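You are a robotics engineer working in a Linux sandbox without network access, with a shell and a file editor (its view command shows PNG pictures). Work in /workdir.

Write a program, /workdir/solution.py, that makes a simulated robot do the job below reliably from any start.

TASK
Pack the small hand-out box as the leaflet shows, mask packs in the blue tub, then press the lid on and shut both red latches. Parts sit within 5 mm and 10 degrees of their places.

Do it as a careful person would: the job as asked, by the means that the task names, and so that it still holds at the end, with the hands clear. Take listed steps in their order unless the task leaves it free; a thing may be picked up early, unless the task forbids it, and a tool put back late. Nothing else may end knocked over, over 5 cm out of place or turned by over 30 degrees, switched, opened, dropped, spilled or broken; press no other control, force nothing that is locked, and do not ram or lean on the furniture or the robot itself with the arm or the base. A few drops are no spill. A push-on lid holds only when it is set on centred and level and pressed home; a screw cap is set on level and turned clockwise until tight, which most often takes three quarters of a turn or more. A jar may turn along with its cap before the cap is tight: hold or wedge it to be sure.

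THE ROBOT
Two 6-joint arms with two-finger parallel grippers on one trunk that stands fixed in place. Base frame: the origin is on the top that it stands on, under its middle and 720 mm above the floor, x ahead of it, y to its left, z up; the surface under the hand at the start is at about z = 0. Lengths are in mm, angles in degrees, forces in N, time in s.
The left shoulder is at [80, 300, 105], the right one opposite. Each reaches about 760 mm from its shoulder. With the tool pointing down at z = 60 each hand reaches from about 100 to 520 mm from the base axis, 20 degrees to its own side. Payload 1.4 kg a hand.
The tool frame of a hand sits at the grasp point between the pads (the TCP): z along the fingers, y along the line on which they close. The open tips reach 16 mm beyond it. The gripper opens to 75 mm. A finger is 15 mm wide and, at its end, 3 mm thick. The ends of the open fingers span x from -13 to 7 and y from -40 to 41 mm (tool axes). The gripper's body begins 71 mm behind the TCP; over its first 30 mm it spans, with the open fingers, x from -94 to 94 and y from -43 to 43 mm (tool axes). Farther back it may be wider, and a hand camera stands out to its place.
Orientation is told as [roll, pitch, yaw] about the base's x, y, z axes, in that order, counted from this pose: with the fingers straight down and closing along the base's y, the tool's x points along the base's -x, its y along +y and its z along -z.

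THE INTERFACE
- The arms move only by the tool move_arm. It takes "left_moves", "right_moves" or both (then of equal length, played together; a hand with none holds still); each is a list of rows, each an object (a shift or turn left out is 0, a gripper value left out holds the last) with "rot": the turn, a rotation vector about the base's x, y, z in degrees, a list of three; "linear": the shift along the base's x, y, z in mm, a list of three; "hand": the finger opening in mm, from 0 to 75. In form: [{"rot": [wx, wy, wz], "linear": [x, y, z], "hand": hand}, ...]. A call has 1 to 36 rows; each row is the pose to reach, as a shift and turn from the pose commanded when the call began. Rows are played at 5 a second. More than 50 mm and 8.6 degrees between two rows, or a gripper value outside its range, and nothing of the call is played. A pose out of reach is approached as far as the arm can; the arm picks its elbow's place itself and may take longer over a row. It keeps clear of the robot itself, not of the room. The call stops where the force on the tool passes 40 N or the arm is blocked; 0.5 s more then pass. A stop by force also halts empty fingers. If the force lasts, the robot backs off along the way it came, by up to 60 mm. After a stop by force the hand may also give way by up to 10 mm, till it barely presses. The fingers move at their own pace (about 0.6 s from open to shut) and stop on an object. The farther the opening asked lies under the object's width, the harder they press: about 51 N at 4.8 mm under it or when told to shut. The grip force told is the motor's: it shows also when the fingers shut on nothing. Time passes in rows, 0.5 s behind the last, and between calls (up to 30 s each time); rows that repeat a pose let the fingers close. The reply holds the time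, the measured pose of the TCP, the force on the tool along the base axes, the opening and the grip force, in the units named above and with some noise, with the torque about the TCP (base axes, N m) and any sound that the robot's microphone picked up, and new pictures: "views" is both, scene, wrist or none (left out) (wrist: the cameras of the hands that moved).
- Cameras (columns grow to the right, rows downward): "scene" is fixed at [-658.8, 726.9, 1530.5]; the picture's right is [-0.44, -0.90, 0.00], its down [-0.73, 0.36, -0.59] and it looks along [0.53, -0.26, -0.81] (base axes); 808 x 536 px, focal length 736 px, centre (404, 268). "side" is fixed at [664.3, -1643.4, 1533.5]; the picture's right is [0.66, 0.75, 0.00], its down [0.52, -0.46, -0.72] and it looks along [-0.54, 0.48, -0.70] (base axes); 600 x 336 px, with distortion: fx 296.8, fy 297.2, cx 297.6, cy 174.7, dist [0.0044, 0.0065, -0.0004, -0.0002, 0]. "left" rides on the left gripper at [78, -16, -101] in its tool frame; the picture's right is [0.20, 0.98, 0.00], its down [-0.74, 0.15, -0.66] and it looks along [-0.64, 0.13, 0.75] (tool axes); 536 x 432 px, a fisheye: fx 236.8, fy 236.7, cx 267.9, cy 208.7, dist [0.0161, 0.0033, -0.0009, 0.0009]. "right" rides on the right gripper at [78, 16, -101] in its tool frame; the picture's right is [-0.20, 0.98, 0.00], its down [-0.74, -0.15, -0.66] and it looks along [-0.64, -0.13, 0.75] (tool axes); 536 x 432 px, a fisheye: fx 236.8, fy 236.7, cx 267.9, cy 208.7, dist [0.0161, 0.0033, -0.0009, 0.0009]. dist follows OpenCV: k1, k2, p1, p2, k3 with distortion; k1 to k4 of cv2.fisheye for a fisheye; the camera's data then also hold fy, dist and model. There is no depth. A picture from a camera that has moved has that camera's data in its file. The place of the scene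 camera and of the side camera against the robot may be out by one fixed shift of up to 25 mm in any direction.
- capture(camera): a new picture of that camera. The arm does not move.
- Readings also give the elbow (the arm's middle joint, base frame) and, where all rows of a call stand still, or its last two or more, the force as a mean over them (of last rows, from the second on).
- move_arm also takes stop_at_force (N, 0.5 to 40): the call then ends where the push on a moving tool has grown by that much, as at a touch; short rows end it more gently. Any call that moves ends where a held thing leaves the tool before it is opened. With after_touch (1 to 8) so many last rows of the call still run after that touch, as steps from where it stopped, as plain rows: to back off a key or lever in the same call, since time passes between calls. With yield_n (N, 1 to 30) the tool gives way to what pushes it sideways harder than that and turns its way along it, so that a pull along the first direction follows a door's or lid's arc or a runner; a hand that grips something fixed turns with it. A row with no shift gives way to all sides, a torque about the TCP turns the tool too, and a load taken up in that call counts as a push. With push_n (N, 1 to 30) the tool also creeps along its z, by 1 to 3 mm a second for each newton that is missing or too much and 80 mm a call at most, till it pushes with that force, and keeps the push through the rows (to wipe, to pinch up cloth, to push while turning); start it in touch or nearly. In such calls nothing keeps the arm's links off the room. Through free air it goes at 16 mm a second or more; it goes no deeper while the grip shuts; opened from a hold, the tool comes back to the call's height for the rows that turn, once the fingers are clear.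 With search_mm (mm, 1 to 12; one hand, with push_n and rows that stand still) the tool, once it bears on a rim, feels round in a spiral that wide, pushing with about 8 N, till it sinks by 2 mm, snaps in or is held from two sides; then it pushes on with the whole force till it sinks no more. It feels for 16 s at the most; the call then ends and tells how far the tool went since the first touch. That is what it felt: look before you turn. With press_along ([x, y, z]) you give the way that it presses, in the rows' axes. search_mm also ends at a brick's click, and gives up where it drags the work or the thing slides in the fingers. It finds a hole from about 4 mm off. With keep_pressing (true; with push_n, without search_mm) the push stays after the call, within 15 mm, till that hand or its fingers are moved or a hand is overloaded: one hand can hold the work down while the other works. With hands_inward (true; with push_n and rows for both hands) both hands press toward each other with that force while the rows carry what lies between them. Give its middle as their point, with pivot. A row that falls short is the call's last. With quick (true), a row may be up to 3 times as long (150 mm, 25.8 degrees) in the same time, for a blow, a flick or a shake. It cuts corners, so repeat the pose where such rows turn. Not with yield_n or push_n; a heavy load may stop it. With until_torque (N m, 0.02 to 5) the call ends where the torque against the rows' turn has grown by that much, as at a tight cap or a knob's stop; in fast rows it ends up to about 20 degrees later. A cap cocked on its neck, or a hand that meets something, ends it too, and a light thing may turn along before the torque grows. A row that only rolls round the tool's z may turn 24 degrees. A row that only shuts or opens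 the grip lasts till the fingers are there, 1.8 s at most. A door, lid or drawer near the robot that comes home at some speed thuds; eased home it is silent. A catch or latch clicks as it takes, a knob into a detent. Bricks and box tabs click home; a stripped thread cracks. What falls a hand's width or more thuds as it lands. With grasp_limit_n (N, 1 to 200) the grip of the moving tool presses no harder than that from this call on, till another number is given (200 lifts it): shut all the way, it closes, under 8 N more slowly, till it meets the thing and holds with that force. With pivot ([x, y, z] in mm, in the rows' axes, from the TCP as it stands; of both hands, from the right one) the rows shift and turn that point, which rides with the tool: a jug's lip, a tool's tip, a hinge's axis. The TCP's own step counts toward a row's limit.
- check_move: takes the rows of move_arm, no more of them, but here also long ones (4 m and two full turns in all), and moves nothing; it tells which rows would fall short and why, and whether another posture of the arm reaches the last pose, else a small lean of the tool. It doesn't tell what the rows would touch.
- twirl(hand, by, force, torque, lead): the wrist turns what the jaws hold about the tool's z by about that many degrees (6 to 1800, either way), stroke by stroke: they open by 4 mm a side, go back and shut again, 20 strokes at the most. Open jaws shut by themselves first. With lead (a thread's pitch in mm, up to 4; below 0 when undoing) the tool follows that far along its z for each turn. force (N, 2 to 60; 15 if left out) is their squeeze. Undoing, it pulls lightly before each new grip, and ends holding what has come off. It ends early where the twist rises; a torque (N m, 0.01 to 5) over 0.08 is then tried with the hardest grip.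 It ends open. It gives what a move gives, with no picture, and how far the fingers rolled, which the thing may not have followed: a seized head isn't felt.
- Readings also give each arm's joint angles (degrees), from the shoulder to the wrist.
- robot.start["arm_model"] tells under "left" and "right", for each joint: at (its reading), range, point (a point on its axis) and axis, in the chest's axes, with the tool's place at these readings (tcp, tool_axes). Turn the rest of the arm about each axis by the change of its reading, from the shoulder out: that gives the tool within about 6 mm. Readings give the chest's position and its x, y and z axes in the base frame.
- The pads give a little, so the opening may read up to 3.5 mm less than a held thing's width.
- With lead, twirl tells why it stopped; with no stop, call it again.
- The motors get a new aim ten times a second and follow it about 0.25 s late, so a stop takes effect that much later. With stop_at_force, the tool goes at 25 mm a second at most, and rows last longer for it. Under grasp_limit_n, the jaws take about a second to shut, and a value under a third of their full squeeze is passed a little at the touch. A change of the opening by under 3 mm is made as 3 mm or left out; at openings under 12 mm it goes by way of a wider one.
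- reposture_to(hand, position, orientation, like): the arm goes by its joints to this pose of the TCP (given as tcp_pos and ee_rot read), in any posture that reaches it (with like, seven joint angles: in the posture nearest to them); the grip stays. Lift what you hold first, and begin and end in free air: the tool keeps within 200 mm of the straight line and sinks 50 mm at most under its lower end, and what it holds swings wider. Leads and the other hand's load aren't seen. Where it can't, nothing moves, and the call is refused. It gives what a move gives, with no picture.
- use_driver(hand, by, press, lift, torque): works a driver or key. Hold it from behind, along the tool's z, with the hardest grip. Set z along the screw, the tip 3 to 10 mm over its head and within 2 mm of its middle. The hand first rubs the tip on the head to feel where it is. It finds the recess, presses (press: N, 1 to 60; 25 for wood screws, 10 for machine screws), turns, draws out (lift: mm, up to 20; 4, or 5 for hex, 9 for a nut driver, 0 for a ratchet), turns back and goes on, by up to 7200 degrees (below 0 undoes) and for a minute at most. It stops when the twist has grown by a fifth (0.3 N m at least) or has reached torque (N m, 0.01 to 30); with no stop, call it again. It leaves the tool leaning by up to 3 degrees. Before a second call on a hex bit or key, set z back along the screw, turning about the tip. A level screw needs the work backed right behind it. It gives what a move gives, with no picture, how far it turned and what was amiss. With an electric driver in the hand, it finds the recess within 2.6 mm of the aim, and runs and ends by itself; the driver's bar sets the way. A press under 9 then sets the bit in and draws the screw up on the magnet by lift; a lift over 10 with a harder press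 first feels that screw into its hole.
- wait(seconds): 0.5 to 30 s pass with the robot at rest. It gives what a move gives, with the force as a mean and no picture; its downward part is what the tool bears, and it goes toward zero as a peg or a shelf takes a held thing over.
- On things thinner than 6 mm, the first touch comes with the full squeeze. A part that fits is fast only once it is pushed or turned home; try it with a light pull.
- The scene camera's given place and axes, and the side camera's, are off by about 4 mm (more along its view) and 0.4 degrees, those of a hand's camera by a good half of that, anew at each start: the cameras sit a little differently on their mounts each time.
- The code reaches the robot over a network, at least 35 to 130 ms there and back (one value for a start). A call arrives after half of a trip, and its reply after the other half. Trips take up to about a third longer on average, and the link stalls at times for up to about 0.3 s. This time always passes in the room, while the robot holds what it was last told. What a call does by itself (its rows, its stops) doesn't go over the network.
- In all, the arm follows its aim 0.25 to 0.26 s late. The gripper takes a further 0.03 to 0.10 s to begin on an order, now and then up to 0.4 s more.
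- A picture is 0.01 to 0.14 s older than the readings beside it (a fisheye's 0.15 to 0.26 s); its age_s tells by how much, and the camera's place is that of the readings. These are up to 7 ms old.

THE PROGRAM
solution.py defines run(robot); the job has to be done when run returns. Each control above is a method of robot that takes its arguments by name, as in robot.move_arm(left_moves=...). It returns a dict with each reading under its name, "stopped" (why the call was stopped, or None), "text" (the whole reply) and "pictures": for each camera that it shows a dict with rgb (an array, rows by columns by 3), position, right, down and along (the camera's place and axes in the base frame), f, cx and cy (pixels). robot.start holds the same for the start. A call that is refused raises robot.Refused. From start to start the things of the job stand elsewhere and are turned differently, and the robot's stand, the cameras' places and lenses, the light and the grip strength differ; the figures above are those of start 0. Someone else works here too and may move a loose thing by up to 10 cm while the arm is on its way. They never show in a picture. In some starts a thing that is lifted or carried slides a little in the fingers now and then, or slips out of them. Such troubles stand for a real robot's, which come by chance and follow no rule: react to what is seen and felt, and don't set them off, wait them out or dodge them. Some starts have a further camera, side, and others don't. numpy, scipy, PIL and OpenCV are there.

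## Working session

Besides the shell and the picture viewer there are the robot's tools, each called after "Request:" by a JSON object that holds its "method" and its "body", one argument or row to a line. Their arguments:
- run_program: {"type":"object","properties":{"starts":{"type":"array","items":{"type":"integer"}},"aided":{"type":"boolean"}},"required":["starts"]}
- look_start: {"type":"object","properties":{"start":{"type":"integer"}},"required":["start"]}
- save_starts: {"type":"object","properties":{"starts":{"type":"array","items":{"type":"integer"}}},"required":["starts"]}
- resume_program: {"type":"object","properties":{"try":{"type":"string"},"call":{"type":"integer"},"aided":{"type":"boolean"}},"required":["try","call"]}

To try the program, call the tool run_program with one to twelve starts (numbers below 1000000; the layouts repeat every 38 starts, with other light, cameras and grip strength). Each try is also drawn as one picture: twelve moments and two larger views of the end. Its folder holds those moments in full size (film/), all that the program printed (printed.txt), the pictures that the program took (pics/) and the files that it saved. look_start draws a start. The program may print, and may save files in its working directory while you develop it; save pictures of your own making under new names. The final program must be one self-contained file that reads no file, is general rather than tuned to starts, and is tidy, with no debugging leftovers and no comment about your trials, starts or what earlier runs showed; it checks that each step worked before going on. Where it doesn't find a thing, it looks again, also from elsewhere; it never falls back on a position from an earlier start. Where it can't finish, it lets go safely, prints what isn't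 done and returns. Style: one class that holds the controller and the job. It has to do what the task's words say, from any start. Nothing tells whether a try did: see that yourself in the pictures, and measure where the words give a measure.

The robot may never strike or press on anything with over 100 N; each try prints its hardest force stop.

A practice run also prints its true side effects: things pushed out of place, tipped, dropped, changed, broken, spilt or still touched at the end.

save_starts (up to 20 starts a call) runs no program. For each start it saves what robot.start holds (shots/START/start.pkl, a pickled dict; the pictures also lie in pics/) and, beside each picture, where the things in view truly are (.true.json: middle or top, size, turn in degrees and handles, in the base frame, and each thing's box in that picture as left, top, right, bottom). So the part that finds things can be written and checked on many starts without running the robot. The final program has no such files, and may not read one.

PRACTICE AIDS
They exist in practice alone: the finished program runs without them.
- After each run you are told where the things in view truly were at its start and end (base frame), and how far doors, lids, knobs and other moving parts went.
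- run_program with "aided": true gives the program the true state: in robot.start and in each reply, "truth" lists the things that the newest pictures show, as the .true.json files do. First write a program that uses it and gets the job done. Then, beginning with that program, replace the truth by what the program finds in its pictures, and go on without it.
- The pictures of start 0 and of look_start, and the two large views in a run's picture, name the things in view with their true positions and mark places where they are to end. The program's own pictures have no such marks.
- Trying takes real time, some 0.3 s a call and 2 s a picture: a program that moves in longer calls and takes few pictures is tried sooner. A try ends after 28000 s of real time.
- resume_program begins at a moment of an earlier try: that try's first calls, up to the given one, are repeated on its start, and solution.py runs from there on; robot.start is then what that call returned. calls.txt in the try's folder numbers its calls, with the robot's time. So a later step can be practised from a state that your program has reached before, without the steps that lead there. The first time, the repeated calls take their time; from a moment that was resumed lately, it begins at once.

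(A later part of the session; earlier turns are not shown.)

```bash
cd /workdir/dev; cat find.py plan.py
```

```text
from see import *

# ---------------------------------------------------------------- finding things

CELL = 3.0
GRID = np.stack(np.meshgrid(np.arange(0, 790, CELL), np.arange(-790, 850, CELL), indexing='ij'), -1)
# What each kind shows from above: colour, height, half length, half width.
TOPS = {'mask': (GREEN, 56, 49, 8.5), 'wipes': (BLUE, 54, 46, 10), 'bottle': (ORANGE, 59, 9, 9),
        'tub': (DARK, 35, 55, 94), 'lid': (RED, 31, 59, 8.5)}
COUNTS = {'tub': 1, 'lid': 1, 'mask': 5, 'wipes': 5, 'bottle': 5}


def plan_view(shots, colour, z, grow=0):
    """One colour's map of the level z, as the shots agree on it."""
    P = np.dstack([GRID, np.full(GRID.shape[:2], z)])
    total, weights = 0, 0.03
    for shot in shots:
        uv, away = shot.project(P), norm(P - shot.T[:3, 3])
        weight = sample(shot.clear, uv) * (300 / np.maximum(away, 250)) ** 2 * (shot.T[2, 3] - z) / away
        patch = sample(shot.patches[colour] * shot.clear, uv)
        if grow:
            patch = cv2.dilate(cv2.blur(patch, (5, 5)), cv2.getStructuringElement(cv2.MORPH_ELLIPSE, (grow, grow)))
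        total, weights = total + weight * patch, weights + weight
    return (total / weights).astype(np.float32)


def peaks(scores, yaws, apart, count, least):
    """The best places in a stack of score maps, one map for each yaw."""
    best, which, out = np.max(scores, 0), np.argmax(scores, 0), []
    while len(out) < count and best.max() > least:
        at = np.unravel_index(np.argmax(best), best.shape)
        out.append((best[at], flat(*GRID[at], yaws[which[at]])))
        best[norm(GRID - GRID[at]) < apart] = 0
    return out


def patch_places(shots, colour, z, length, width, count):
    """Places where a rectangle of one colour stands out at the level z."""
    view, yaws = plan_view(shots, colour, z), np.arange(0, 180, 180 if length == width else 5)
    n = int((np.hypot(length, width) + 12) / CELL)
    around = np.stack(np.meshgrid(*[np.arange(-n, n + 1) * CELL] * 2, indexing='ij'), -1)
    scores = []
    for yaw in yaws:
        outside = np.max(np.abs(around @ rz(yaw)[:2, :2]) - (length, width), -1)
        inner, rim = ramp(-outside, 0, 3), ramp(outside, 1, 4) * (outside < 12)
        scores.append(cv2.filter2D(view, -1, inner / inner.sum() - 0.7 * rim / rim.sum(), borderType=cv2.BORDER_CONSTANT))
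    return peaks(scores, yaws, max(min(length, width) + 12, 0.6 * length), count, 0.15)


def box_places(shots):
    """Places with a red latch at either end."""
    view = cv2.GaussianBlur(plan_view(shots, RED, 62, 9), (0, 0), 4)
    yaws = np.arange(0, 180, 2)
    ends = [[sample(view, (GRID - GRID[0, 0] + s * 175 * rz(yaw)[:2, 0])[..., ::-1] / CELL) for s in (1, -1)] for yaw in yaws]
    return peaks([np.sqrt(a * b) for a, b in ends], yaws, 50, 3, 0.1)


class Finder(Scene):
    """A scene that can also find its things."""

    def richest(self, shots, things):
        for shot in shots:
            self.aim(shot)
        counts = [np.sum(self.edges(shot, things)['scale']) for shot in shots]
        return [shots[i] for i in np.argsort(counts)[::-1] if counts[i] > 0]

    def find_box(self, shots):
        """Finds the box, and with it the greater part of the arms' errors."""
        before, tried = self.state(), []
        for _, T in box_places(shots):
            for turn in (0, 180):
                box = self.add('box', T @ flat(0, 0, turn), [15, 15, 0.3, 0.1, 0.1, 4])
                loose, good = self.cov.copy(), self.richest(shots, [box])[:8]
                for shot in good:
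                    shot.slack = np.zeros(6)
                    self.seek(shot, [box])
                    if shot is good[0]:
                        self.seek(shot, [box])
                    self.fit([shot], [box], (5, 4, 3), keep=self.support([shot], box)[0] > 0.4)
                self.cov = loose
                self.fit(good, [box], (4, 3), keep=False)
                tried.append((self.support(good, box)[0], self.state()))
                self.restore(before)
            if max(score for score, _ in tried) > 0.6:
                break
        if not tried:
            return None
        score, state = max(tried, key=lambda found: found[0])
        if score < 0.4:
            return None
        self.restore(state)
        for shot in shots:
            shot.slack = np.zeros(6)
            self.aim(shot)
        return self.things[-1]

    def clashes(self, thing):
        """Whether a thing would share table room with another."""
        low, high = thing.bounds
        points = apply(thing.T, low + (high - low) * (0.12 + 0.19 * np.indices((5, 5, 5)).reshape(3, -1).T))
        for other in self.things:
            if other is not thing and not other.holder:
                at = apply(inv(other.T), points)
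                if np.all((at > other.bounds[0]) & (at < other.bounds[1]), 1).any():
                    return True
        return False

    def find(self, shots, kind):
        """Adds the things of a kind that are still missing, as far as the shots show them."""
        missing = COUNTS[kind] - sum(thing.kind == kind for thing in self.things)
        found = []
        for score, T in patch_places(shots, *TOPS[kind], 3 * COUNTS[kind] + 2) if missing else []:
            before = self.state()
            thing = self.add(kind, T, STANDING / (2, 2, 1, 1, 1, 2))
            good = [] if self.clashes(thing) else self.richest(shots, [thing])[:5]
            if good:
                slack = [shot.slack for shot in good]
                self.fit(good, [thing], (6, 4, 3), keep=False)
                found.append((score + self.support(good, thing)[0], thing.T, score))
                for shot, old in zip(good, slack):
                    shot.slack = old
            self.restore(before)
        found.sort(key=lambda f: -f[0])
        self.found = (kind, [(round(float(f[2]), 2), round(float(f[0] - f[2]), 2)) for f in found][:missing + 1])  #D
        for score, T, _ in found:
            if missing and score > 1.2:
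                thing = self.add(kind, T)
                if self.clashes(thing):
                    self.remove(thing)
                else:
                    missing -= 1
        for shot in shots:
            self.aim(shot)

    def follow(self, shot):
        """Updates the estimate from a new picture. Returns the things that should show in it and don't."""
        self.doubt(shot.hand, ARM_DRIFT)
        before, lost = self.state(), []
        for _ in range(2):
            self.restore(before)
            shot.slack, things = np.zeros(6), [thing for thing in self.things if thing not in lost]
            self.seek(shot, things)
            self.fit([shot], things)
            e = self.measure(shot, things, 3)
            shares = {self.things[k]: (e['good'][e['owner'] == k].mean(), np.sum(e['scale'][e['owner'] == k])) for k in np.unique(e['owner'])}
            gone = [thing for thing, (share, amount) in shares.items() if share < 0.3 and amount > 14 and not thing.holder]
            shot.shares = shares  #D
            lost += gone
            if not gone:
                break
        return lost

    def slid(self, shot, thing):
        """Checks whether a held thing has slid or swung between the pads, and follows it if so."""
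        start, at, tried = thing.T, apply(thing.T, thing.grip.at), []
        for swing, sink in [(0, 0)] + [(a, z) for a in range(-48, 49, 8) for z in (0, 6) if a or z]:
            thing.T = pose(at + UP * sink, ry(swing)) @ pose(-at) @ start
            evidence = self.snap([shot], thing, pivoted(thing.T, at) * (4, 0.4, 4, 0.5, 4, 0.5))
            tried.append((evidence - 4 * bool(swing or sink), thing.T))
        thing.T = max(tried, key=lambda found: found[0])[1]
        moved = gap(thing.T, start)
        shot.tried = [(round(float(e)), round(gap(T, start)[4])) for e, T in tried]  #D
        if abs(moved[4]) < 5 and norm(moved[:3]) < 5:
            thing.T = start
            return False
        self.doubt(thing, np.full(6, 0.05), anew=True)
        self.loosen([thing], (2, 0.5, 2, 0.8, 3, 0.8), at)
        return True

    def sight_latch(self, shot, hinge):
        """Where a latch's hinge is, how far the latch is swung up, and the share of it that the picture bears out."""
        lid = np.zeros(shot.clear.shape, np.uint8)
        cv2.fillPoly(lid, [shot.project(apply(hinge @ inv(HINGE), [(100, 0, 0)] + [(153, y, 0) for y in range(-60, 61, 20)])).astype(np.int32)], 1)
        gain = (2 * shot.hues[RED] - 1 + lid * (1 - shot.hues[RED])) * shot.clear

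        def match(guess):
            T, covered = hinge @ pose(guess[:3], ry(-guess[3])), np.zeros(gain.shape, np.uint8)
            for part in LATCH:
                V = np.vstack([corners(part), corners(part) * (1, 0, 1)])
                cv2.fillConvexPoly(covered, cv2.convexHull((16 * shot.project(apply(T, V))).astype(np.int32)), 1, shift=4)
            area = np.sum(shot.clear[covered > 0])
            return np.sum(gain[covered > 0]) - 6 * np.sum((guess[:3] / (8, 3, 1)) ** 2), area

        guesses = [np.array([x, 0, 0, angle], float) for x in range(-36, 37, 4) for angle in range(-12, 91, 11)]
        found = []
        for best in sorted(guesses, key=lambda guess: -match(guess)[0])[:5]:
            for size in (2, 2, 1, 1, 1, 0.5, 0.5):
                steps = [(x, 0, 0, a) for x in (-1, 0, 1) for a in (-3, 0, 3)] + [(0, 1, 0, 0), (0, -1, 0, 0), (0, 0, 0.5, 0), (0, 0, -0.5, 0)]
                best = max(np.clip(best + size * np.array(steps), (-99, -9, -9, -14), 92), key=lambda guess: match(guess)[0])
            found.append((*match(best), best))
        score, area, best = max(found, key=lambda f: f[0])
        return hinge @ pose(best[:3]), best[3], (1 + score / max(area, 1)) / 2

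    def grasp(self, thing, hand, tool, grip):
        """The pads have closed on a thing: they have centred it and turned it to lie flat on them."""
        T = inv(tool) @ thing.T
        at, across = apply(T, grip.at), T[:3, :3] @ grip.across
        turn = Rotation.align_vectors([(0, np.sign(across[1]), 0)], [across])[0].as_matrix()
        thing.T, thing.holder, thing.grip = pose(at * (1, 0, 1), turn) @ pose(-at) @ T, hand, grip
        self.doubt(thing, np.full(6, 0.05), anew=True)
        self.loosen([thing], (1.2, 0.5, 1.2, 0.8, 1.5, 0.8), apply(thing.T, grip.at))

    def release(self, thing, tool, doubt):
        thing.T, thing.holder = tool @ thing.T, None
        self.doubt(thing, doubt, anew=True)
from find import *

# ---------------------------------------------------------------- planning

# How far each kind goes straight down into its place.
ENTRY = {'tub': 50.0, 'mask': 46.0, 'wipes': 30.0, 'bottle': 30.0, 'lid': 14.0}
# The gap at each pad on the way to a thing and after letting it go.
OPEN, RELEASE = 7.0, 3.0
TIP = 16.5
# How far hand and load keep above all else on their way over the table.
HEADROOM = 16.0
# How far the hand may lean across its closing line when it takes a thing; the thing then tips to meet the pads.
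LEANS = {'tub': (0, 12, 22, 32, 42), 'mask': (0, -12, 12, -22, 22, -32, 32), 'bottle': (0,), 'lid': (0, -10, 10)}
LEANS['wipes'] = LEANS['mask']
DRAG_LEANS = (0, -12, 12, -24, 24, -34, 34, -44, 44)
# The camera mast and the arms' feet.
FIXTURES = [slab(-51, 51, -51, 51, 0, 57), slab(-35, 35, -35, 35, 0, 96), slab(-90, 19, -19, 19, 0, 700)] + [
    b + (60, y, 0) for y in (-300, 300) for b in (slab(-40, 40, -105, 105, 0, 22), slab(-55, 55, -55, 55, 0, 140))]


class Grip:
    """A way to take a thing: the tool's pose G in the thing's frame, and the thickness between the pads.
    The fingertips pass the point at by depth. A bar, which has no wall below it, is taken less deep when the hand leans."""

    def __init__(self, at, yaw, tilt, thickness, cost, depth, flip=0, bar=False):
        self.at, self.across = np.array(at, float), rz(yaw)[:, 1]
        self.G = pose(at, rz(yaw + flip) @ ry(tilt) @ DOWN) @ pose((0, 0, depth - TIP))
        self.thickness, self.cost, self.depth, self.bar = thickness, cost + (tilt / 30) ** 2, depth, bar

    def leaning(self, lean):
        return rotv(lean * np.cross(UP, self.across))

    def leaned(self, lean):
        return pose(self.at, self.leaning(lean)) @ pose(-self.at) @ self.G @ pose((0, 0, -self.bar * min(abs(lean) / 4, 5)))

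    def opening(self, lean):
        if self.bar:
            return self.thickness + 2 * OPEN
        return (self.thickness + 2 * OPEN + 2 * self.depth * abs(np.sin(np.radians(lean)))) / np.cos(np.radians(lean))


TILTS = np.arange(-42, 43, 7)
GRIPS = {
    'bottle': [Grip((0, 0, 58), 0, t, 17.5, 0, 9.5) for t in TILTS],
    'lid': [Grip((x, 0, 31), 0, t, 18, abs(x) / 15, 13.5, bar=True) for t in TILTS for x in (0, -15, 15, -30, 30)],
    'tub': [Grip((54, y, 37), -90, t, 3, abs(y) / 40, 10.5, f) for t in TILTS[1:-1] for f in (0, 180) for y in np.arange(-72, 73, 18)]
           + [Grip((x, 93, 37), 0, t, 3, 1 + abs(x) / 40, 10.5, f) for t in TILTS[1:-1] for f in (0, 180) for x in (0, -25, 25)],
    **{kind: [Grip((x, 0, 47), 0, t, thickness, (x / 25) ** 2, 11.5) for t in TILTS for x in (0, -17, 17, -32, 32)]
       for kind, thickness in (('mask', 18), ('wipes', 21))},
}


def turns(kind):
    """The turns that leave a thing looking the same."""
    return np.array([flat(0, 0, a) for a in range(0, 360, 15 if kind == 'bottle' else 180)])


def hand_points(width):
    """Points on the hand, each with the room that it wants."""
    along, back, thick = np.array(FINGER).T
    points = []
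    for z in (16.5, 10, 4, -2, -9, -16, -23, -30, -38, -46, -54, -70):
        b, t = np.interp(-z, -along, back), np.interp(-z, -along, thick)
        points += [(x, s * (width / 2 + y), z, max(0, -z / 14 - 1)) for x in np.linspace(7, b, 2 + int((7 - b) / 14))
                   for s in (1, -1) for y in ((0, t) if x in (7, b) else (t,))]
    points += [(x, y, -78, 8) for x in (-90, -65, -40, -15, 5) for y in (-40, 0, 40)]
    points += [(80, y, -103, 22) for y in (-14, 14)] + [(35, 0, -108, 20)] + [(-44, 0, z, 48) for z in (-120, -165)]
    return np.array(points, float)


def thing_points(thing, T):
    """Points round the bottom and the top of a thing at T."""
    low, high = thing.bounds
    V = corners(np.array([low, high if thing.kind != 'lid' else high * (1, 1, 0.3)]))
    parts = [spread(V, np.array([0, 2, 6, 4, 0]) + k, 14.0) for k in (0, 1)]
    P = np.vstack([V] + [V[a] + (V[b] - V[a]) * f for a, b, f in parts])
    return np.c_[apply(T, P), np.zeros(len(P))]


def carried(Ts, points):
    return np.swapaxes(Ts[:, :3, :3] @ points[:, :3].T, 1, 2) + Ts[:, None, :3, 3]


class Room:
    """Solids on the table as upright prisms. One that is as long as it is wide counts as round."""

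    def __init__(self, placed):
        self.prisms = []
        for solids, T in [(FIXTURES, np.eye(4))] + placed:
            axis = T[:3, np.argmin(np.abs(T[2, :2]) + (0, 0.2))]
            R = rz(np.degrees(np.arctan2(axis[1], axis[0])))
            for solid in solids:
                P = apply(T, corners(solid)) @ R
< truncated lines 299-314 >
...ide = np.where((x > 0) & (y > 0), np.hypot(x, y), np.maximum(x, y)) - radius - points[j, 3]
                np.minimum.at(out, near[i], np.maximum(aside, low[near[i], j] - top))
        return out


def leaflet_depth(Ts, points):
    """How deep the points come into the region where the leaflet stands."""
    P = carried(Ts, points)
    return np.max(np.minimum(P[..., 0] + points[:, 3] - 550 - 0.4 * P[..., 2], 200 - P[..., 1]), 1).clip(0)


def behind_latch(R, angle):
    """Where closed fingers, held as R, bear on a latch from outside when it stands at an angle; told from its hinge."""
    edges = np.array([[(x, s * thick, z) for z, back, thick in FINGER for x in [(7.5, back)[k]]] for k in (0, 1) for s in (1, -1)]) @ R.T
    points = np.vstack([corners(part) for part in LATCH]) @ ry(angle)
    past = np.interp(angle, (-12, 90), (11, 6))
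    inner = edges[np.argsort([np.interp(edges[:, 0, 2].max() + past, edge[:, 2], edge[:, 0]) for edge in edges])[:2]]
    height = points[-2, 2] - past - inner[:, 0, 2].mean()
    out = max(np.max(points[:, 0] - np.interp(points[:, 2] - height, edge[:, 2], edge[:, 0], left=99)) for edge in edges)
    return pose((out, -np.interp(points[-2, 2] - height, inner[0, :, 2], inner[:, :, 1].mean(0)), height), R)


def before_latch(R, rise):
    """Where such fingers pass by an open latch on their way down to it."""
    return pose((8 + min(rise, 30) * 0.45, 0, rise)) @ behind_latch(R, -12)


def on_latch(R, angle):
    """Where closed fingers, held as R, stand on a latch's lip; told from its hinge."""
    tip = corners(slab(-10, 7.5, -2.8, 2.8, TIP, TIP)) @ R.T
    lowest = np.average(tip, 0, np.exp(-tip[:, 2]))
    return pose(ry(-angle) @ (27.7, 0, 11.5) - lowest, R)


def attitudes(tilts, spins):
    """Ways to hold the hand at a latch: tilted to point inward, leaning along the hinge, and spun."""
    return [(tilt, lean, ry(tilt) @ rx(lean) @ rz(spin) @ DOWN) for tilt in tilts for lean in range(-45, 46, 15) for spin in spins]


class Carry:
    """One trip of a thing: who takes it and how, and where it goes. Both turns are of its like turns."""

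    def __init__(self, cost=np.inf, hand=None, thing=None, grip=None, lean=0, turn=None, place=None, end_turn=None, drag=False):
        self.cost, self.hand, self.thing, self.grip, self.lean = cost, hand, thing, grip, lean
        self.turn, self.place, self.end_turn, self.drag = turn, place, end_turn, drag


def cheapest(carries):
    return min(carries, key=lambda carry: carry.cost, default=Carry())


class Planner(Finder):
    """A scene that can also work out how to carry its things."""

    def standing(self, *without):
        return [(t.solids + t.clear_solids, t.T) for t in self.things if not t.holder and t not in without]

    def readings(self, hand, Ts):
        return ik(hand, inv(self.foot(hand)) @ Ts) - self.errors[hand][:6]

    def eased(self, hand, T):
        """T, with the tool pitched outward as far as the wrist needs it."""
        axis = unit(np.cross(T[:3, 3] - shoulder(hand), UP))
        tries = np.tile(T, (45, 1, 1))
        tries[:, :3, :3] = Rotation.from_rotvec(np.outer(np.arange(45), axis), degrees=True).as_matrix() @ T[:3, :3]
        return tries[np.argmax(np.minimum(margin(self.readings(hand, tries)), 3))]

    def aloft(self, hand, T, points):
        """T, raised until the points on the hand are clear of all that stands on the table."""
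        top = max([75] + [apply(t.T, corners(t.bounds))[:, 2].max() for t in self.things if not t.holder])
        for _ in range(3):
            lowest = np.min(apply(T, points[:, :3])[:, 2] - points[:, 3])
            T = self.eased(hand, raised(T, max(top + HEADROOM - lowest, 0)))
        return T

    def climb(self, hand, T, points, least=0):
        """Poses from T straight up."""
        top = self.aloft(hand, raised(T, least), points)
        rises = np.linspace(0, top[2, 3] - T[2, 3], 2 + int((top[2, 3] - T[2, 3]) / 15))[1:-1]
        return [T] + [self.eased(hand, raised(T, rise)) for rise in rises] + [top]

    def route(self, hand, start, goal, points):
        """Tool poses from start to goal: up, across and down, drawing the hand in or out where the way asks for it."""
        up, down = self.climb(hand, start, points), self.climb(hand, goal, points)[::-1]
        a, b = ik(hand, up[-1]), ik(hand, down[0])
        room, found = Room(self.standing()), []
        for k, r in enumerate((None, 380, 300, 220)):
            bend = 0 if r is None else (ik(hand, polar(hand, 0, r, 170, -10)) - (a + b) / 2) * (0, 1, 1, 1, 1, 0)
            shares = np.linspace(0, 1, 3 + int(np.abs(b - a).max() / 6))[1:-1]
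            way = np.array([self.aloft(hand, fk(hand, a + (b - a) * f + bend * np.sin(np.pi * f) ** 0.7), points) for f in shares])
            fault = leaflet_depth(way, points).max() + np.max(12 - room.clearance(way, points)) * 4
            found.append((fault + 6 * k, way))
            if fault < 6:
                break
        return up + list(min(found, key=lambda f: f[0])[1]) + down

    def visit_costs(self, hand, Ts, room, width, straight):
        """What it costs to come down to each of the tool poses; infinite where the arm can't."""
        shape, Ts = Ts.shape[:-2], Ts.reshape(-1, 4, 4)
        q = self.readings(hand, Ts)
        slack = np.minimum(margin(q), margin(self.readings(hand, raised(Ts, straight))))
        cost, points = np.full(len(Ts), np.inf), hand_points(width)
        possible = np.flatnonzero((slack > 2.5) & (np.abs(q[:, 0]) < 112))
        for k in np.array_split(possible, 1 + len(possible) // 1000) if len(possible) else []:
            clear = room.clearance(Ts[k], points)
            cost[k] = np.where(clear > 1.2, 6 / clear.clip(1) + 4 / (slack[k] - 1) + (np.maximum(55 - q[k, 2], 0) / 20) ** 2
                               + (q[k, 5] / 130) ** 4 + leaflet_depth(Ts[k], points) / 15, np.inf)
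        return cost.reshape(shape)

    def options(self, hand, kind, places, room, use, width, straight, lean=0):
        """For each place and grip: the cost of the best of the like turns, and that turn."""
        S = turns(kind)
        cost = np.full((len(places), len(GRIPS[kind]), len(S)), np.inf)
        if len(use):
            Ts = np.array(places)[:, None, None] @ S[None, None] @ np.array([GRIPS[kind][g].leaned(lean) for g in use])[None, :, None]
            cost[:, use] = self.visit_costs(hand, Ts, room, width, straight)
        return cost.min(2), S[cost.argmin(2)]

    def takes(self, hand, thing, use, leans):
        """For each grip: the cost of taking a thing where it is, with the best turn and lean."""
        kind = thing.kind
        room = Room(self.standing(thing) + [(thing.solids if kind == 'tub' else thing.clear_solids, thing.T)])
        found = [self.options(hand, kind, [thing.T], room, use, GRIPS[kind][0].opening(lean), 25, lean) for lean in leans]
        cost = np.array([c[0] + (lean / 14) ** 2 for (c, _), lean in zip(found, leans)])
        best = cost.argmin(0)
        return cost.min(0) + [g.cost for g in GRIPS[kind]], [found[i][1][0, g] for g, i in enumerate(best)], np.array(leans)[best]

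    def puts(self, hand, thing, places, use=None, straight=None, lean=0):
        use = range(len(GRIPS[thing.kind])) if use is None else use
        return self.options(hand, thing.kind, places, Room(self.standing(thing)), use, GRIPS[thing.kind][0].thickness + 2 * RELEASE,
                            ENTRY[thing.kind] if straight is None else straight, lean)

    def direct(self, things, places):
        """The cheapest way to carry one of the things to one of the places."""
        kind, found = things[0].kind, []
        for hand in SIDE:
            put, ends = self.puts(hand, things[0], places)
            for thing in things:
                take, starts, leans = self.takes(hand, thing, np.flatnonzero(np.isfinite(put).any(0)), LEANS[kind])
                p, g = np.unravel_index(np.argmin(put + take), put.shape)
                found.append(Carry(put[p, g] + take[g], hand, thing, GRIPS[kind][g], leans[g], starts[g], places[p], ends[p, g]))
        return cheapest(found)

    def free(self, thing, Ts):
        """Which of the poses leave room on the table all round a thing."""
        points = thing_points(thing, np.eye(4))
        points = np.vstack([points, points * (0.5, 0.5, 1, 1)]) * (1, 1, 0, 0) + (0, 0, 20, 0)
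        others = [t for t in self.things if not t.holder and t is not thing]
        room = Room([([b * (1, 1, 9) for b in t.solids + [t.bounds]], t.T) for t in others if t.T[2, 2] > 0.9]
                    + [([t.bounds], raised(t.T, 50)) for t in others if t.T[2, 2] <= 0.9])
        return room.clearance(Ts, points, 20) > 14

    def spots(self, thing):
        """Poses where a thing can be stood for a new grip: on the table and, for the tub, on the empty rack."""
        yaws = {'bottle': [0], 'tub': range(0, 180, 20), 'lid': range(0, 180, 20)}.get(thing.kind, range(0, 180, 30))
        spots = np.array([flat(x, y, a) for x in range(130, 540, 40) for y in range(-400, 600, 40) for a in yaws])
        spots = spots[leaflet_depth(spots, thing_points(thing, np.eye(4))) == 0]
        spots = spots[self.free(thing, spots)]
        box = next(t for t in self.things if t.kind == 'box')
        spots = spots[np.argsort(norm(spots[:, :2, 3] - box.T[:2, 3]) + 0.3 * norm(spots[:, :2, 3] - thing.T[:2, 3]))][:600]
        spots = list(spots[np.random.default_rng(0).permutation(len(spots))[:150]])
        if thing.kind == 'tub' and not any(t.packed for t in self.things):
            spots += [box.T @ flat(14, 0, a, 28.2) for a in (70, 80, 90, 100, 110)]
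        return spots

    def drags(self, thing):
        """Poses to which a thing can be slid toward the arms."""
        ends = []
        for d in [(x, y, 0, 0, 0, a) for x in range(-280, -20, 50) for y in range(-150, 151, 50) for a in range(-60, 61, 20)]:
            way = np.array([nudge(thing.T, np.multiply(d, f)) for f in (0.3, 0.65, 1)])
            ends.append(way)
        ends = np.array(ends)
        return list(ends[self.free(thing, ends.reshape(-1, 4, 4)).reshape(-1, 3).all(1), 2])

    def onward(self, thing, spots, places):
        """What it would cost to carry a thing on from each of the spots."""
        kind, cost = thing.kind, 25 + norm(np.array(spots)[:, :2, 3] - places[0][:2, 3]) / 30
        for hand in SIDE:
            put = self.puts(hand, thing, places)[0].min(0) + [g.cost for g in GRIPS[kind]]
            use = [g for g in np.argsort(put)[:14] if put[g] < np.inf]
            take = self.options(hand, kind, spots, Room(self.standing(thing)), use, GRIPS[kind][0].opening(0), 25)[0]
            cost = np.minimum(cost, (take + put).min(1))
        return cost

    def relay(self, thing, places):
        """The cheapest first trip of a way over a free spot."""
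        kind, spots, found = thing.kind, self.spots(thing), []
        onward = self.onward(thing, spots, places) if spots else None
        for hand in SIDE if spots else []:
            take, starts, leans = self.takes(hand, thing, range(len(GRIPS[kind])), LEANS[kind])
            put, ends = self.puts(hand, thing, spots, [g for g in np.argsort(take)[:24] if take[g] < np.inf], 15)
            total = put + take + onward[:, None]
            p, g = np.unravel_index(np.argmin(total), total.shape)
            found.append(Carry(total[p, g], hand, thing, GRIPS[kind][g], leans[g], starts[g], spots[p], ends[p, g]))
        return cheapest(found)

    def draw_near(self, thing, places):
        """The cheapest way to draw a thing nearer over the table."""
        ends = np.array(self.drags(thing))
        if not len(ends):
            return Carry()
        return self.slide(thing, ends, self.onward(thing, ends, places) + np.array([norm(gap(T, thing.T)) for T in ends]) / 100)

    def slide(self, thing, ends, onward):
        """The cheapest way to slide a thing to one of the ends, each with its onward cost."""
        kind, found = thing.kind, []
        for hand in SIDE:
            take, starts, leans = self.takes(hand, thing, range(len(GRIPS[kind])), DRAG_LEANS)
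            for g in [g for g in np.argsort(take)[:6] if take[g] < np.inf]:
                tools = ends @ starts[g] @ GRIPS[kind][g].leaned(leans[g])
                total = self.visit_costs(hand, tools, Room(self.standing(thing)), 35, 20) + onward + take[g] / 2
                p = np.argmin(total)
                found.append(Carry(total[p], hand, thing, GRIPS[kind][g], leans[g], starts[g], ends[p], starts[g], drag=True))
        return cheapest(found)

    def choose(self, things, places):
        """The next trip that brings one of the things to one of the places, or nearer to it."""
        best = self.direct(things, places)
        if best.cost < 11:
            return best
        things = sorted(things, key=lambda t: norm(t.T[:2, 3] - places[0][:2, 3]))
        other = Carry()
        for thing in things:
            if other.cost > 20:
                other = cheapest([other, self.relay(thing, places)] + [self.draw_near(thing, places) for _ in range(thing.kind == 'lid')])
        return other if other.cost + 3 < best.cost else best

    def latching(self, hinge):
        """What it costs to shut a latch, with the hand and its attitudes to swing the latch up and to press it home."""
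        room, found = Room([]), []
        swings, presses = attitudes(range(5, 41, 7), range(-90, 91, 30)), attitudes(range(-16, 25, 8), (0, 90, -90, 180))
        arcs = hinge @ np.array([[before_latch(R, 0), before_latch(R, 25), behind_latch(R, 35), behind_latch(R, 85)] for _, _, R in swings])
        lips = hinge @ np.array([on_latch(R, 82) for _, _, R in presses])
        for hand in SIDE:
            swing = self.visit_costs(hand, arcs, room, 0, 8).max(1) + [((tilt - 30) / 14) ** 2 + (lean / 30) ** 2 for tilt, lean, _ in swings]
            press = self.visit_costs(hand, lips, room, 0, 15) + [((tilt - 10) / 12) ** 2 + (lean / 16) ** 2 for tilt, lean, _ in presses]
            R = swings[np.argmin(swing)][2]
            press += [norm(vec(R.T @ P)) / 150 for _, _, P in presses]
            found.append((swing.min() + press.min(), hand, R, presses[np.argmin(press)][2]))
        return min(found, key=lambda plan: plan[0])

    def make_room(self, lid, home):
        """The way to slide the closed box to a pose near its home, if a latch can't be got at where it stands."""
        def cost(T):
            return sum(self.latching(T @ turn @ HINGE)[0] for turn in turns('lid'))

        if cost(lid.T) < 16:
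            return None
        ends = np.array([nudge(home, (x, y, 0, 0, 0, a)) @ flat(0, 0, 0, SEAT) for x in (0, 20) for y in (-20, 0, 20) for a in (-14, 0, 14)])
        ends = np.array([min(T @ turns('lid'), key=lambda T: norm(gap(T, lid.T))) for T in ends])
        carry = self.slide(lid, ends, np.array([cost(T) + norm(gap(T, lid.T)) / 40 for T in ends]))
        return carry if carry.cost < cost(lid.T) else None
```

```bash
cd /workdir/dev; sed -n 1,290p job.py
```

```text
from plan import *

# ---------------------------------------------------------------- the job

ORDER = ('tub', 'mask', 'wipes', 'bottle', 'lid')
# Where each kind belongs: what takes it, and its places there.
PLACES = {'tub': ('box', [flat(-79, 0, 0, 4)]), 'mask': ('tub', [flat(0, y, 0, 3) for y in SLOTS]),
          'wipes': ('box', [flat(33.3, y, 0, 4) for y in SLOTS]), 'bottle': ('box', [flat(103.2, y, 0, 4) for y in SLOTS]),
          'lid': ('box', [flat(0, 0, 0, SEAT)])}
SQUEEZE = {'tub': 25, 'mask': 20, 'wipes': 20, 'bottle': 20, 'lid': 50}
# Where a thing that has caught on an edge is aimed in the next tries.
DODGES = [(0, 0), (0, 0), (2.5, 0), (-2.5, 0), (0, 2.5), (0, -2.5)]
# The joints' stiffness in N m per radian.
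STIFFNESS = np.array([200, 300, 300, 10, 12, 7])
# Poses to look over the table from, as polar() takes them.
VIEWS = [(-15, 330, 300, -28, 100), (-55, 330, 300, -28, 100), (-50, 260, 165, 0, 0), (-45, 330, 300, -28, -100),
         (-10, 330, 300, -28, -100), (0, 230, 260, -25, 0)]
VIEWS = {'left': [(65, 300, 290, -27, 100), (25, 300, 290, -27, 100)] + VIEWS + [(35, 160, 160, -3, 40)],
         'right': [(5, 300, 290, -27, 100)] + VIEWS + [(10, 160, 160, -3, 40)]}
PARK = {'left': (50, 160, 230, -27, 0), 'right': (28, 160, 230, -27, 0)}


class Stuck(Exception):
    """The job can't go on."""


class Slipped(Exception):
    """A thing has left the fingers."""


def paced(poses, speed):
    """The way along the poses, in steps that start and end gently."""
    steps = np.array([gap(b, a) for a, b in zip(poses, poses[1:])])
    lengths = np.maximum(norm(steps[:, :3] * (1, 1, 1.7)) / 46, norm(steps[:, 3:]) / 8) / speed + 1e-6
    run, n = np.r_[0, np.cumsum(lengths)], 1
    while True:
        rates = np.minimum(np.minimum(np.arange(1, n + 1) / 3, np.arange(n, 0, -1) / 4), 1)
        if rates.sum() >= run[-1]:
            break
        n += 1
    ends = np.cumsum(rates) * run[-1] / rates.sum()
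    return poses[:1] + [nudge(poses[k], steps[k] * (s - run[k]) / lengths[k]) for s, k in zip(ends, np.searchsorted(run[1:-1], ends))]


def stepped(poses):
    """The poses after the first, with more between them where a step is too long for one row."""
    rows = []
    for a, b in zip(poses, poses[1:]):
        d = gap(b, a)
        n = int(max(norm(d[:3]) / 48, norm(d[3:]) / 8.2)) + 1
        rows += [nudge(a, d * k / n) for k in range(1, n + 1)]
    return rows


class Packer:
    """Drives the arms and does the job."""

    def __init__(self, robot):
        self.robot, self.reply = robot, robot.start
        self.scene = Planner(robot.start)
        self.slack = {hand: np.zeros(6) for hand in SIDE}
        self.parked, self.heard, self.last_seen = set(), set(), {}
        self.home, self.unlatched = None, list(turns('lid'))

    def note(self, *what):  #D
        self.robot.write('%d %.0f' % (self.robot.calls, self.reply['t']), *[np.round(w, 1) if isinstance(w, (np.ndarray, float)) else w for w in what])  #D

    # ------------------------------------------------------------ moving

    def read(self, hand):
        return read_pose(self.reply, hand)

    def tool(self, hand):
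        """Where a tool really is."""
        return nudge(self.scene.true_pose(hand, ik(hand, self.read(hand))), self.slack[hand])

    def reading(self, hand, T):
        """What a tool's pose reads when it really is at T."""
        return fk(hand, self.scene.joints_for(hand, nudge(T, -self.slack[hand])))

    def width(self, hand):
        return self.reply[hand + '_width']

    def held(self, hand):
        return next((thing for thing in self.scene.things if thing.holder == hand and thing.grip), None)

    def bulk(self, hand):
        """Points on a hand and on its load."""
        thing, points = self.held(hand), hand_points(self.width(hand))
        return np.vstack([points, thing_points(thing, thing.T)]) if thing else points

    def force(self, hand):
        return np.array(self.reply.get(hand + '_mean force', self.reply[hand + '_ft_force']))

    def touch(self, hand):
        """The growth of force that tells a touch: the straighter the elbow, the more of the joints' friction shows as force."""
        return float(6.4 / max(np.sin(np.radians(ik(hand, self.read(hand))[2] - 14)), 0.4))

    def play(self, hand, poses, width=None, look=False, **stops):
        """Sends an arm along poses, given as it reads them; the first stands for where it is. Tells whether it got through."""
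        base, poses = poses[0], stepped(poses + poses[-1:] * (3 if look else 0))
        self.parked.discard(hand)
        while poses:
            rows = np.array([gap(T, base) for T in poses[:36]])
            rows = rows[np.cumsum(norm(rows[:, 3:]) > 170) == 0]
            moves = [dict(linear=row[:3].tolist(), rot=row[3:].tolist()) for row in rows]
            if width is not None:
                moves[0]['hand'] = float(np.clip(width, 0, 75))
            base, poses = poses[len(rows) - 1], poses[len(rows):]
            self.reply = self.robot.move_arm(**{hand + '_moves': moves}, views='wrist' if look and not poses else 'none', **stops)
            self.heard.update(re.findall(r'\w+', ' '.join(re.findall('heard:.*', self.reply['text']))))
            short = self.reply['stopped'] or 'out of reach' in self.reply['text']
            if short:  #D
                self.note('stop', str(self.reply['stopped'] or [r for k, r in self.reply.items() if 'reach' in k])[:85], gap(self.read(hand), base), self.reply[hand + '_ft_force'])  #D
            self.mind_load(hand)
            if short:
                return False
        return True

    def mind_load(self, hand):
        """Checks that the fingers still have their load. If not, it is to be looked for."""
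        thing = self.held(hand)
        if thing and 'left the tool' in (self.reply['stopped'] or ''):
            self.reply = self.robot.wait(seconds=1)
        if thing and self.width(hand) < 0.45 * thing.grip.thickness:
            self.note('SLIPPED', thing.kind, self.tool(hand)[:3, 3], self.heard)  #D
            self.last_seen[thing.kind] = self.tool(hand)[:3, 3]
            self.scene.remove(thing)
            raise Slipped

    def go(self, hand, way, speed=1.0, width=None, look=False):
        """Takes a tool through true poses."""
        return self.play(hand, paced([self.read(hand)] + [self.reading(hand, T) for T in way], speed), width, look)

    def travel(self, hand, goal, width=None, look=False):
        """Goes over the things on the table to a pose."""
        for _ in range(3):
            way = self.scene.route(hand, self.tool(hand), self.scene.eased(hand, goal), self.bulk(hand))
            if self.go(hand, way[1:], 1.0, width, look):
                return
            self.lift(hand, 30)
        raise Stuck(f'the {hand} arm is hindered')

    def lift(self, hand, rise, look=False):
        """Goes straight up, at least until the hand is clear of all on the table."""
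        self.go(hand, self.scene.climb(hand, self.tool(hand), self.bulk(hand), rise)[1:], look=look)

    def sink(self, hand, goal):
        """Goes down to a pose near by, for a picture from there."""
        self.go(hand, [self.scene.eased(hand, goal)], 0.4, look=True)

    def glide(self, hand, goal, pace=6.0, look=False, gently=None):
        """Goes straight to a pose near by. With gently, it stops at that much more than a touch."""
        start = self.read(hand)
        d = gap(self.reading(hand, goal), start)
        n = int(max(norm(d[:3]) / pace, norm(d[3:]) / 4)) + 4
        rates = np.minimum(np.minimum(np.arange(1, n + 1), np.arange(n, 0, -1)), 4)
        shares = np.r_[0, np.cumsum(rates) / rates.sum(), 1]
        stops = {} if gently is None else dict(stop_at_force=self.touch(hand) + gently)
        return self.play(hand, [nudge(start, d * share) for share in shares], look=look, **stops)

    def line_up(self, hand, goal, height, within):
        """Creeps down from a height until the tool is right over goal(0). Joints that keep moving one way trail least."""
        for rise in height - np.arange(0, 7, 2):
            free = self.glide(hand, goal(rise), 2, gently=8)
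            off = gap(self.tool(hand), goal(rise))
            self.note('   line', off)  #D
            if not free or norm(off[:2]) < within and norm(off[3:]) < within:
                break

    def press(self, hand, slant, rest, sound):
        """Presses down ever harder, and sideways by the share slant, until a sound is heard. rest is the force read in free air.
        The command leads by as much as the joints give, so that the fingertips stay where they are."""
        start = lead = self.read(hand)
        q = ik(hand, start)
        points, axes, tool = chain(hand, q)
        levers = np.cross(axes, apply(tool, (0, 0, TIP)) - points) / 1000
        felt = deeper = 0
        for force in (7, 11, 15, 19, 23, 27, 30, 32):
            if sound in self.heard or norm(self.force(hand)) > 33 or start[2, 3] - self.read(hand)[2, 3] > 13:
                break
            push = slant * np.clip(felt + 2, 0, force) - UP * force
            d = gap(raised(fk(hand, q + np.degrees(levers @ push / STIFFNESS)), -deeper), lead)
            if not self.play(hand, [nudge(lead, d * share) for share in (0, 0.3, 0.7, 1, 1, 1)]):
                return
            lead, felt = nudge(lead, d), (self.force(hand) - rest)[2]
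            self.note('   press', force, deeper, self.force(hand) - rest, gap(self.read(hand), start))  #D
            deeper += np.clip((force - felt) / 4, -2, 2)
        self.play(hand, paced([lead, start], 0.3))

    def fingers(self, hand, width, **limit):
        self.play(hand, [self.read(hand)] * 3, width, **limit)

    def park(self, hand):
        if hand not in self.parked:
            self.travel(hand, polar(hand, *PARK[hand]))
            self.parked.add(hand)

    # ------------------------------------------------------------ looking

    def shot(self, hand):
        if hand not in self.reply['pictures']:
            self.play(hand, [self.read(hand)], look=True)
        return self.scene.shot(hand, self.reply)

    def look(self, hand):
        """Brings the estimate up to date from a hand's picture. Things that are gone from their places are forgotten."""
        shot = self.shot(hand)
        lost = self.scene.follow(shot)
        self.slack[hand] = shot.slack
        self.note('look', shot.slack, ' '.join('%s%.2f/%d' % (t.kind[:2] + '*' * bool(t.holder), *s) for t, s in shot.shares.items() if s[1] > 14 and (s[0] < 0.6 or t.holder or s[1] > 100)), 'LOST' * len(lost))  #D
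        self.robot.looked(self, shot)  #D
        for thing in lost:
            if not thing.packed and thing.kind != 'box':
                self.last_seen[thing.kind] = self.scene.place(thing, shot)[:3, 3]
                self.scene.remove(thing)
        return lost

    def scan(self, hand, views):
        """Pictures from some of the poses that look over the table."""
        self.park(other(hand))
        shots = []
        for view in views:
            self.travel(hand, polar(hand, *view), 0, look=True)
            shots.append(self.shot(hand))
        return shots

    def survey(self):
        """Finds all the things, and how the arms and cameras differ from their readings."""
        scene = self.scene
        shots = self.scan('left', VIEWS['left']) + self.scan('right', VIEWS['right'])
        if not scene.find_box(shots):
            raise Stuck('the box was not found')
        for kind in COUNTS:
            scene.find(shots, kind)
        tips = [scene.add('fingers', np.eye(4), np.full(6, 0.3)) for _ in SIDE]
        for thing, hand in zip(tips, SIDE):
            thing.holder = hand
        scene.fit(shots, scene.things, (6, 4, 3, 3))
        for thing in tips:
            scene.remove(thing)
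        self.home = self.all('box')[0].T
        self.note('survey', *[(t.kind, t.T[:2, 3].round().tolist(), round(heading(t.T))) for t in scene.things])  #D

    def search(self, kind):
        """Looks for the things of a kind that are missing, first near where one was last seen."""
        def distance(choice):
            T = polar(choice[0], *choice[1])
            ray = T[:3, :3] @ (-0.35, 0, 1)
            return norm((T[:3, 3] - ray * T[2, 3] / ray[2] - self.last_seen.get(kind, 0))[:2]) + 100 * (choice[0] in self.parked)

        known, shots = len(self.all(kind)), []
        for hand, view in sorted([(hand, view) for hand in SIDE for view in VIEWS[hand]], key=distance):
            shots += self.scan(hand, [view])
            self.look(hand)
            self.scene.find(shots[-4:], kind)
            if len(self.all(kind)) > known and len(shots) > 1:
                return
        raise Stuck(f'a {kind} was not found')

    # ------------------------------------------------------------ carrying

    def all(self, kind):
        return [thing for thing in self.scene.things if thing.kind == kind]

    def loose(self, kind):
        return [thing for thing in self.all(kind) if not thing.packed]

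    def container(self, kind):
        return self.all(PLACES[kind][0])[0]

    def vacant(self, kind):
        """The places of a kind that are to be filled next: a row grows from its first thing on."""
        places = [self.container(kind).T @ T for T in PLACES[kind][1]]
        away = [min([norm(t.T[:2, 3] - T[:2, 3]) for t in self.all(kind) if t.packed], default=34) for T in places]
        free = [(a, T) for a, T in zip(away, places) if a > 17]
        return [T for a, T in free if a < min(a for a, _ in free) + 17]

    def misfit(self, thing):
        """How far a thing is from its nearest place: along the container's axes, and in degrees."""
        T = inv(self.container(thing.kind).T) @ thing.T
        place = min(PLACES[thing.kind][1], key=lambda place: norm(place[:3, 3] - T[:3, 3]))
        middle = thing.bounds.mean(0)
        turn = min(norm(gap(T, place @ S)[3:]) for S in turns(thing.kind))
        return apply(T, middle) - apply(place, middle), np.degrees(np.arccos(min(T[2, 2], 1))) if thing.kind == 'bottle' else turn

    def reach(self, carry):
        """Brings the open hand down round a thing. Tells whether it got there."""
        hand, thing, grip, scene = carry.hand, carry.thing, carry.grip, self.scene
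        thing.T = thing.T @ carry.turn
```

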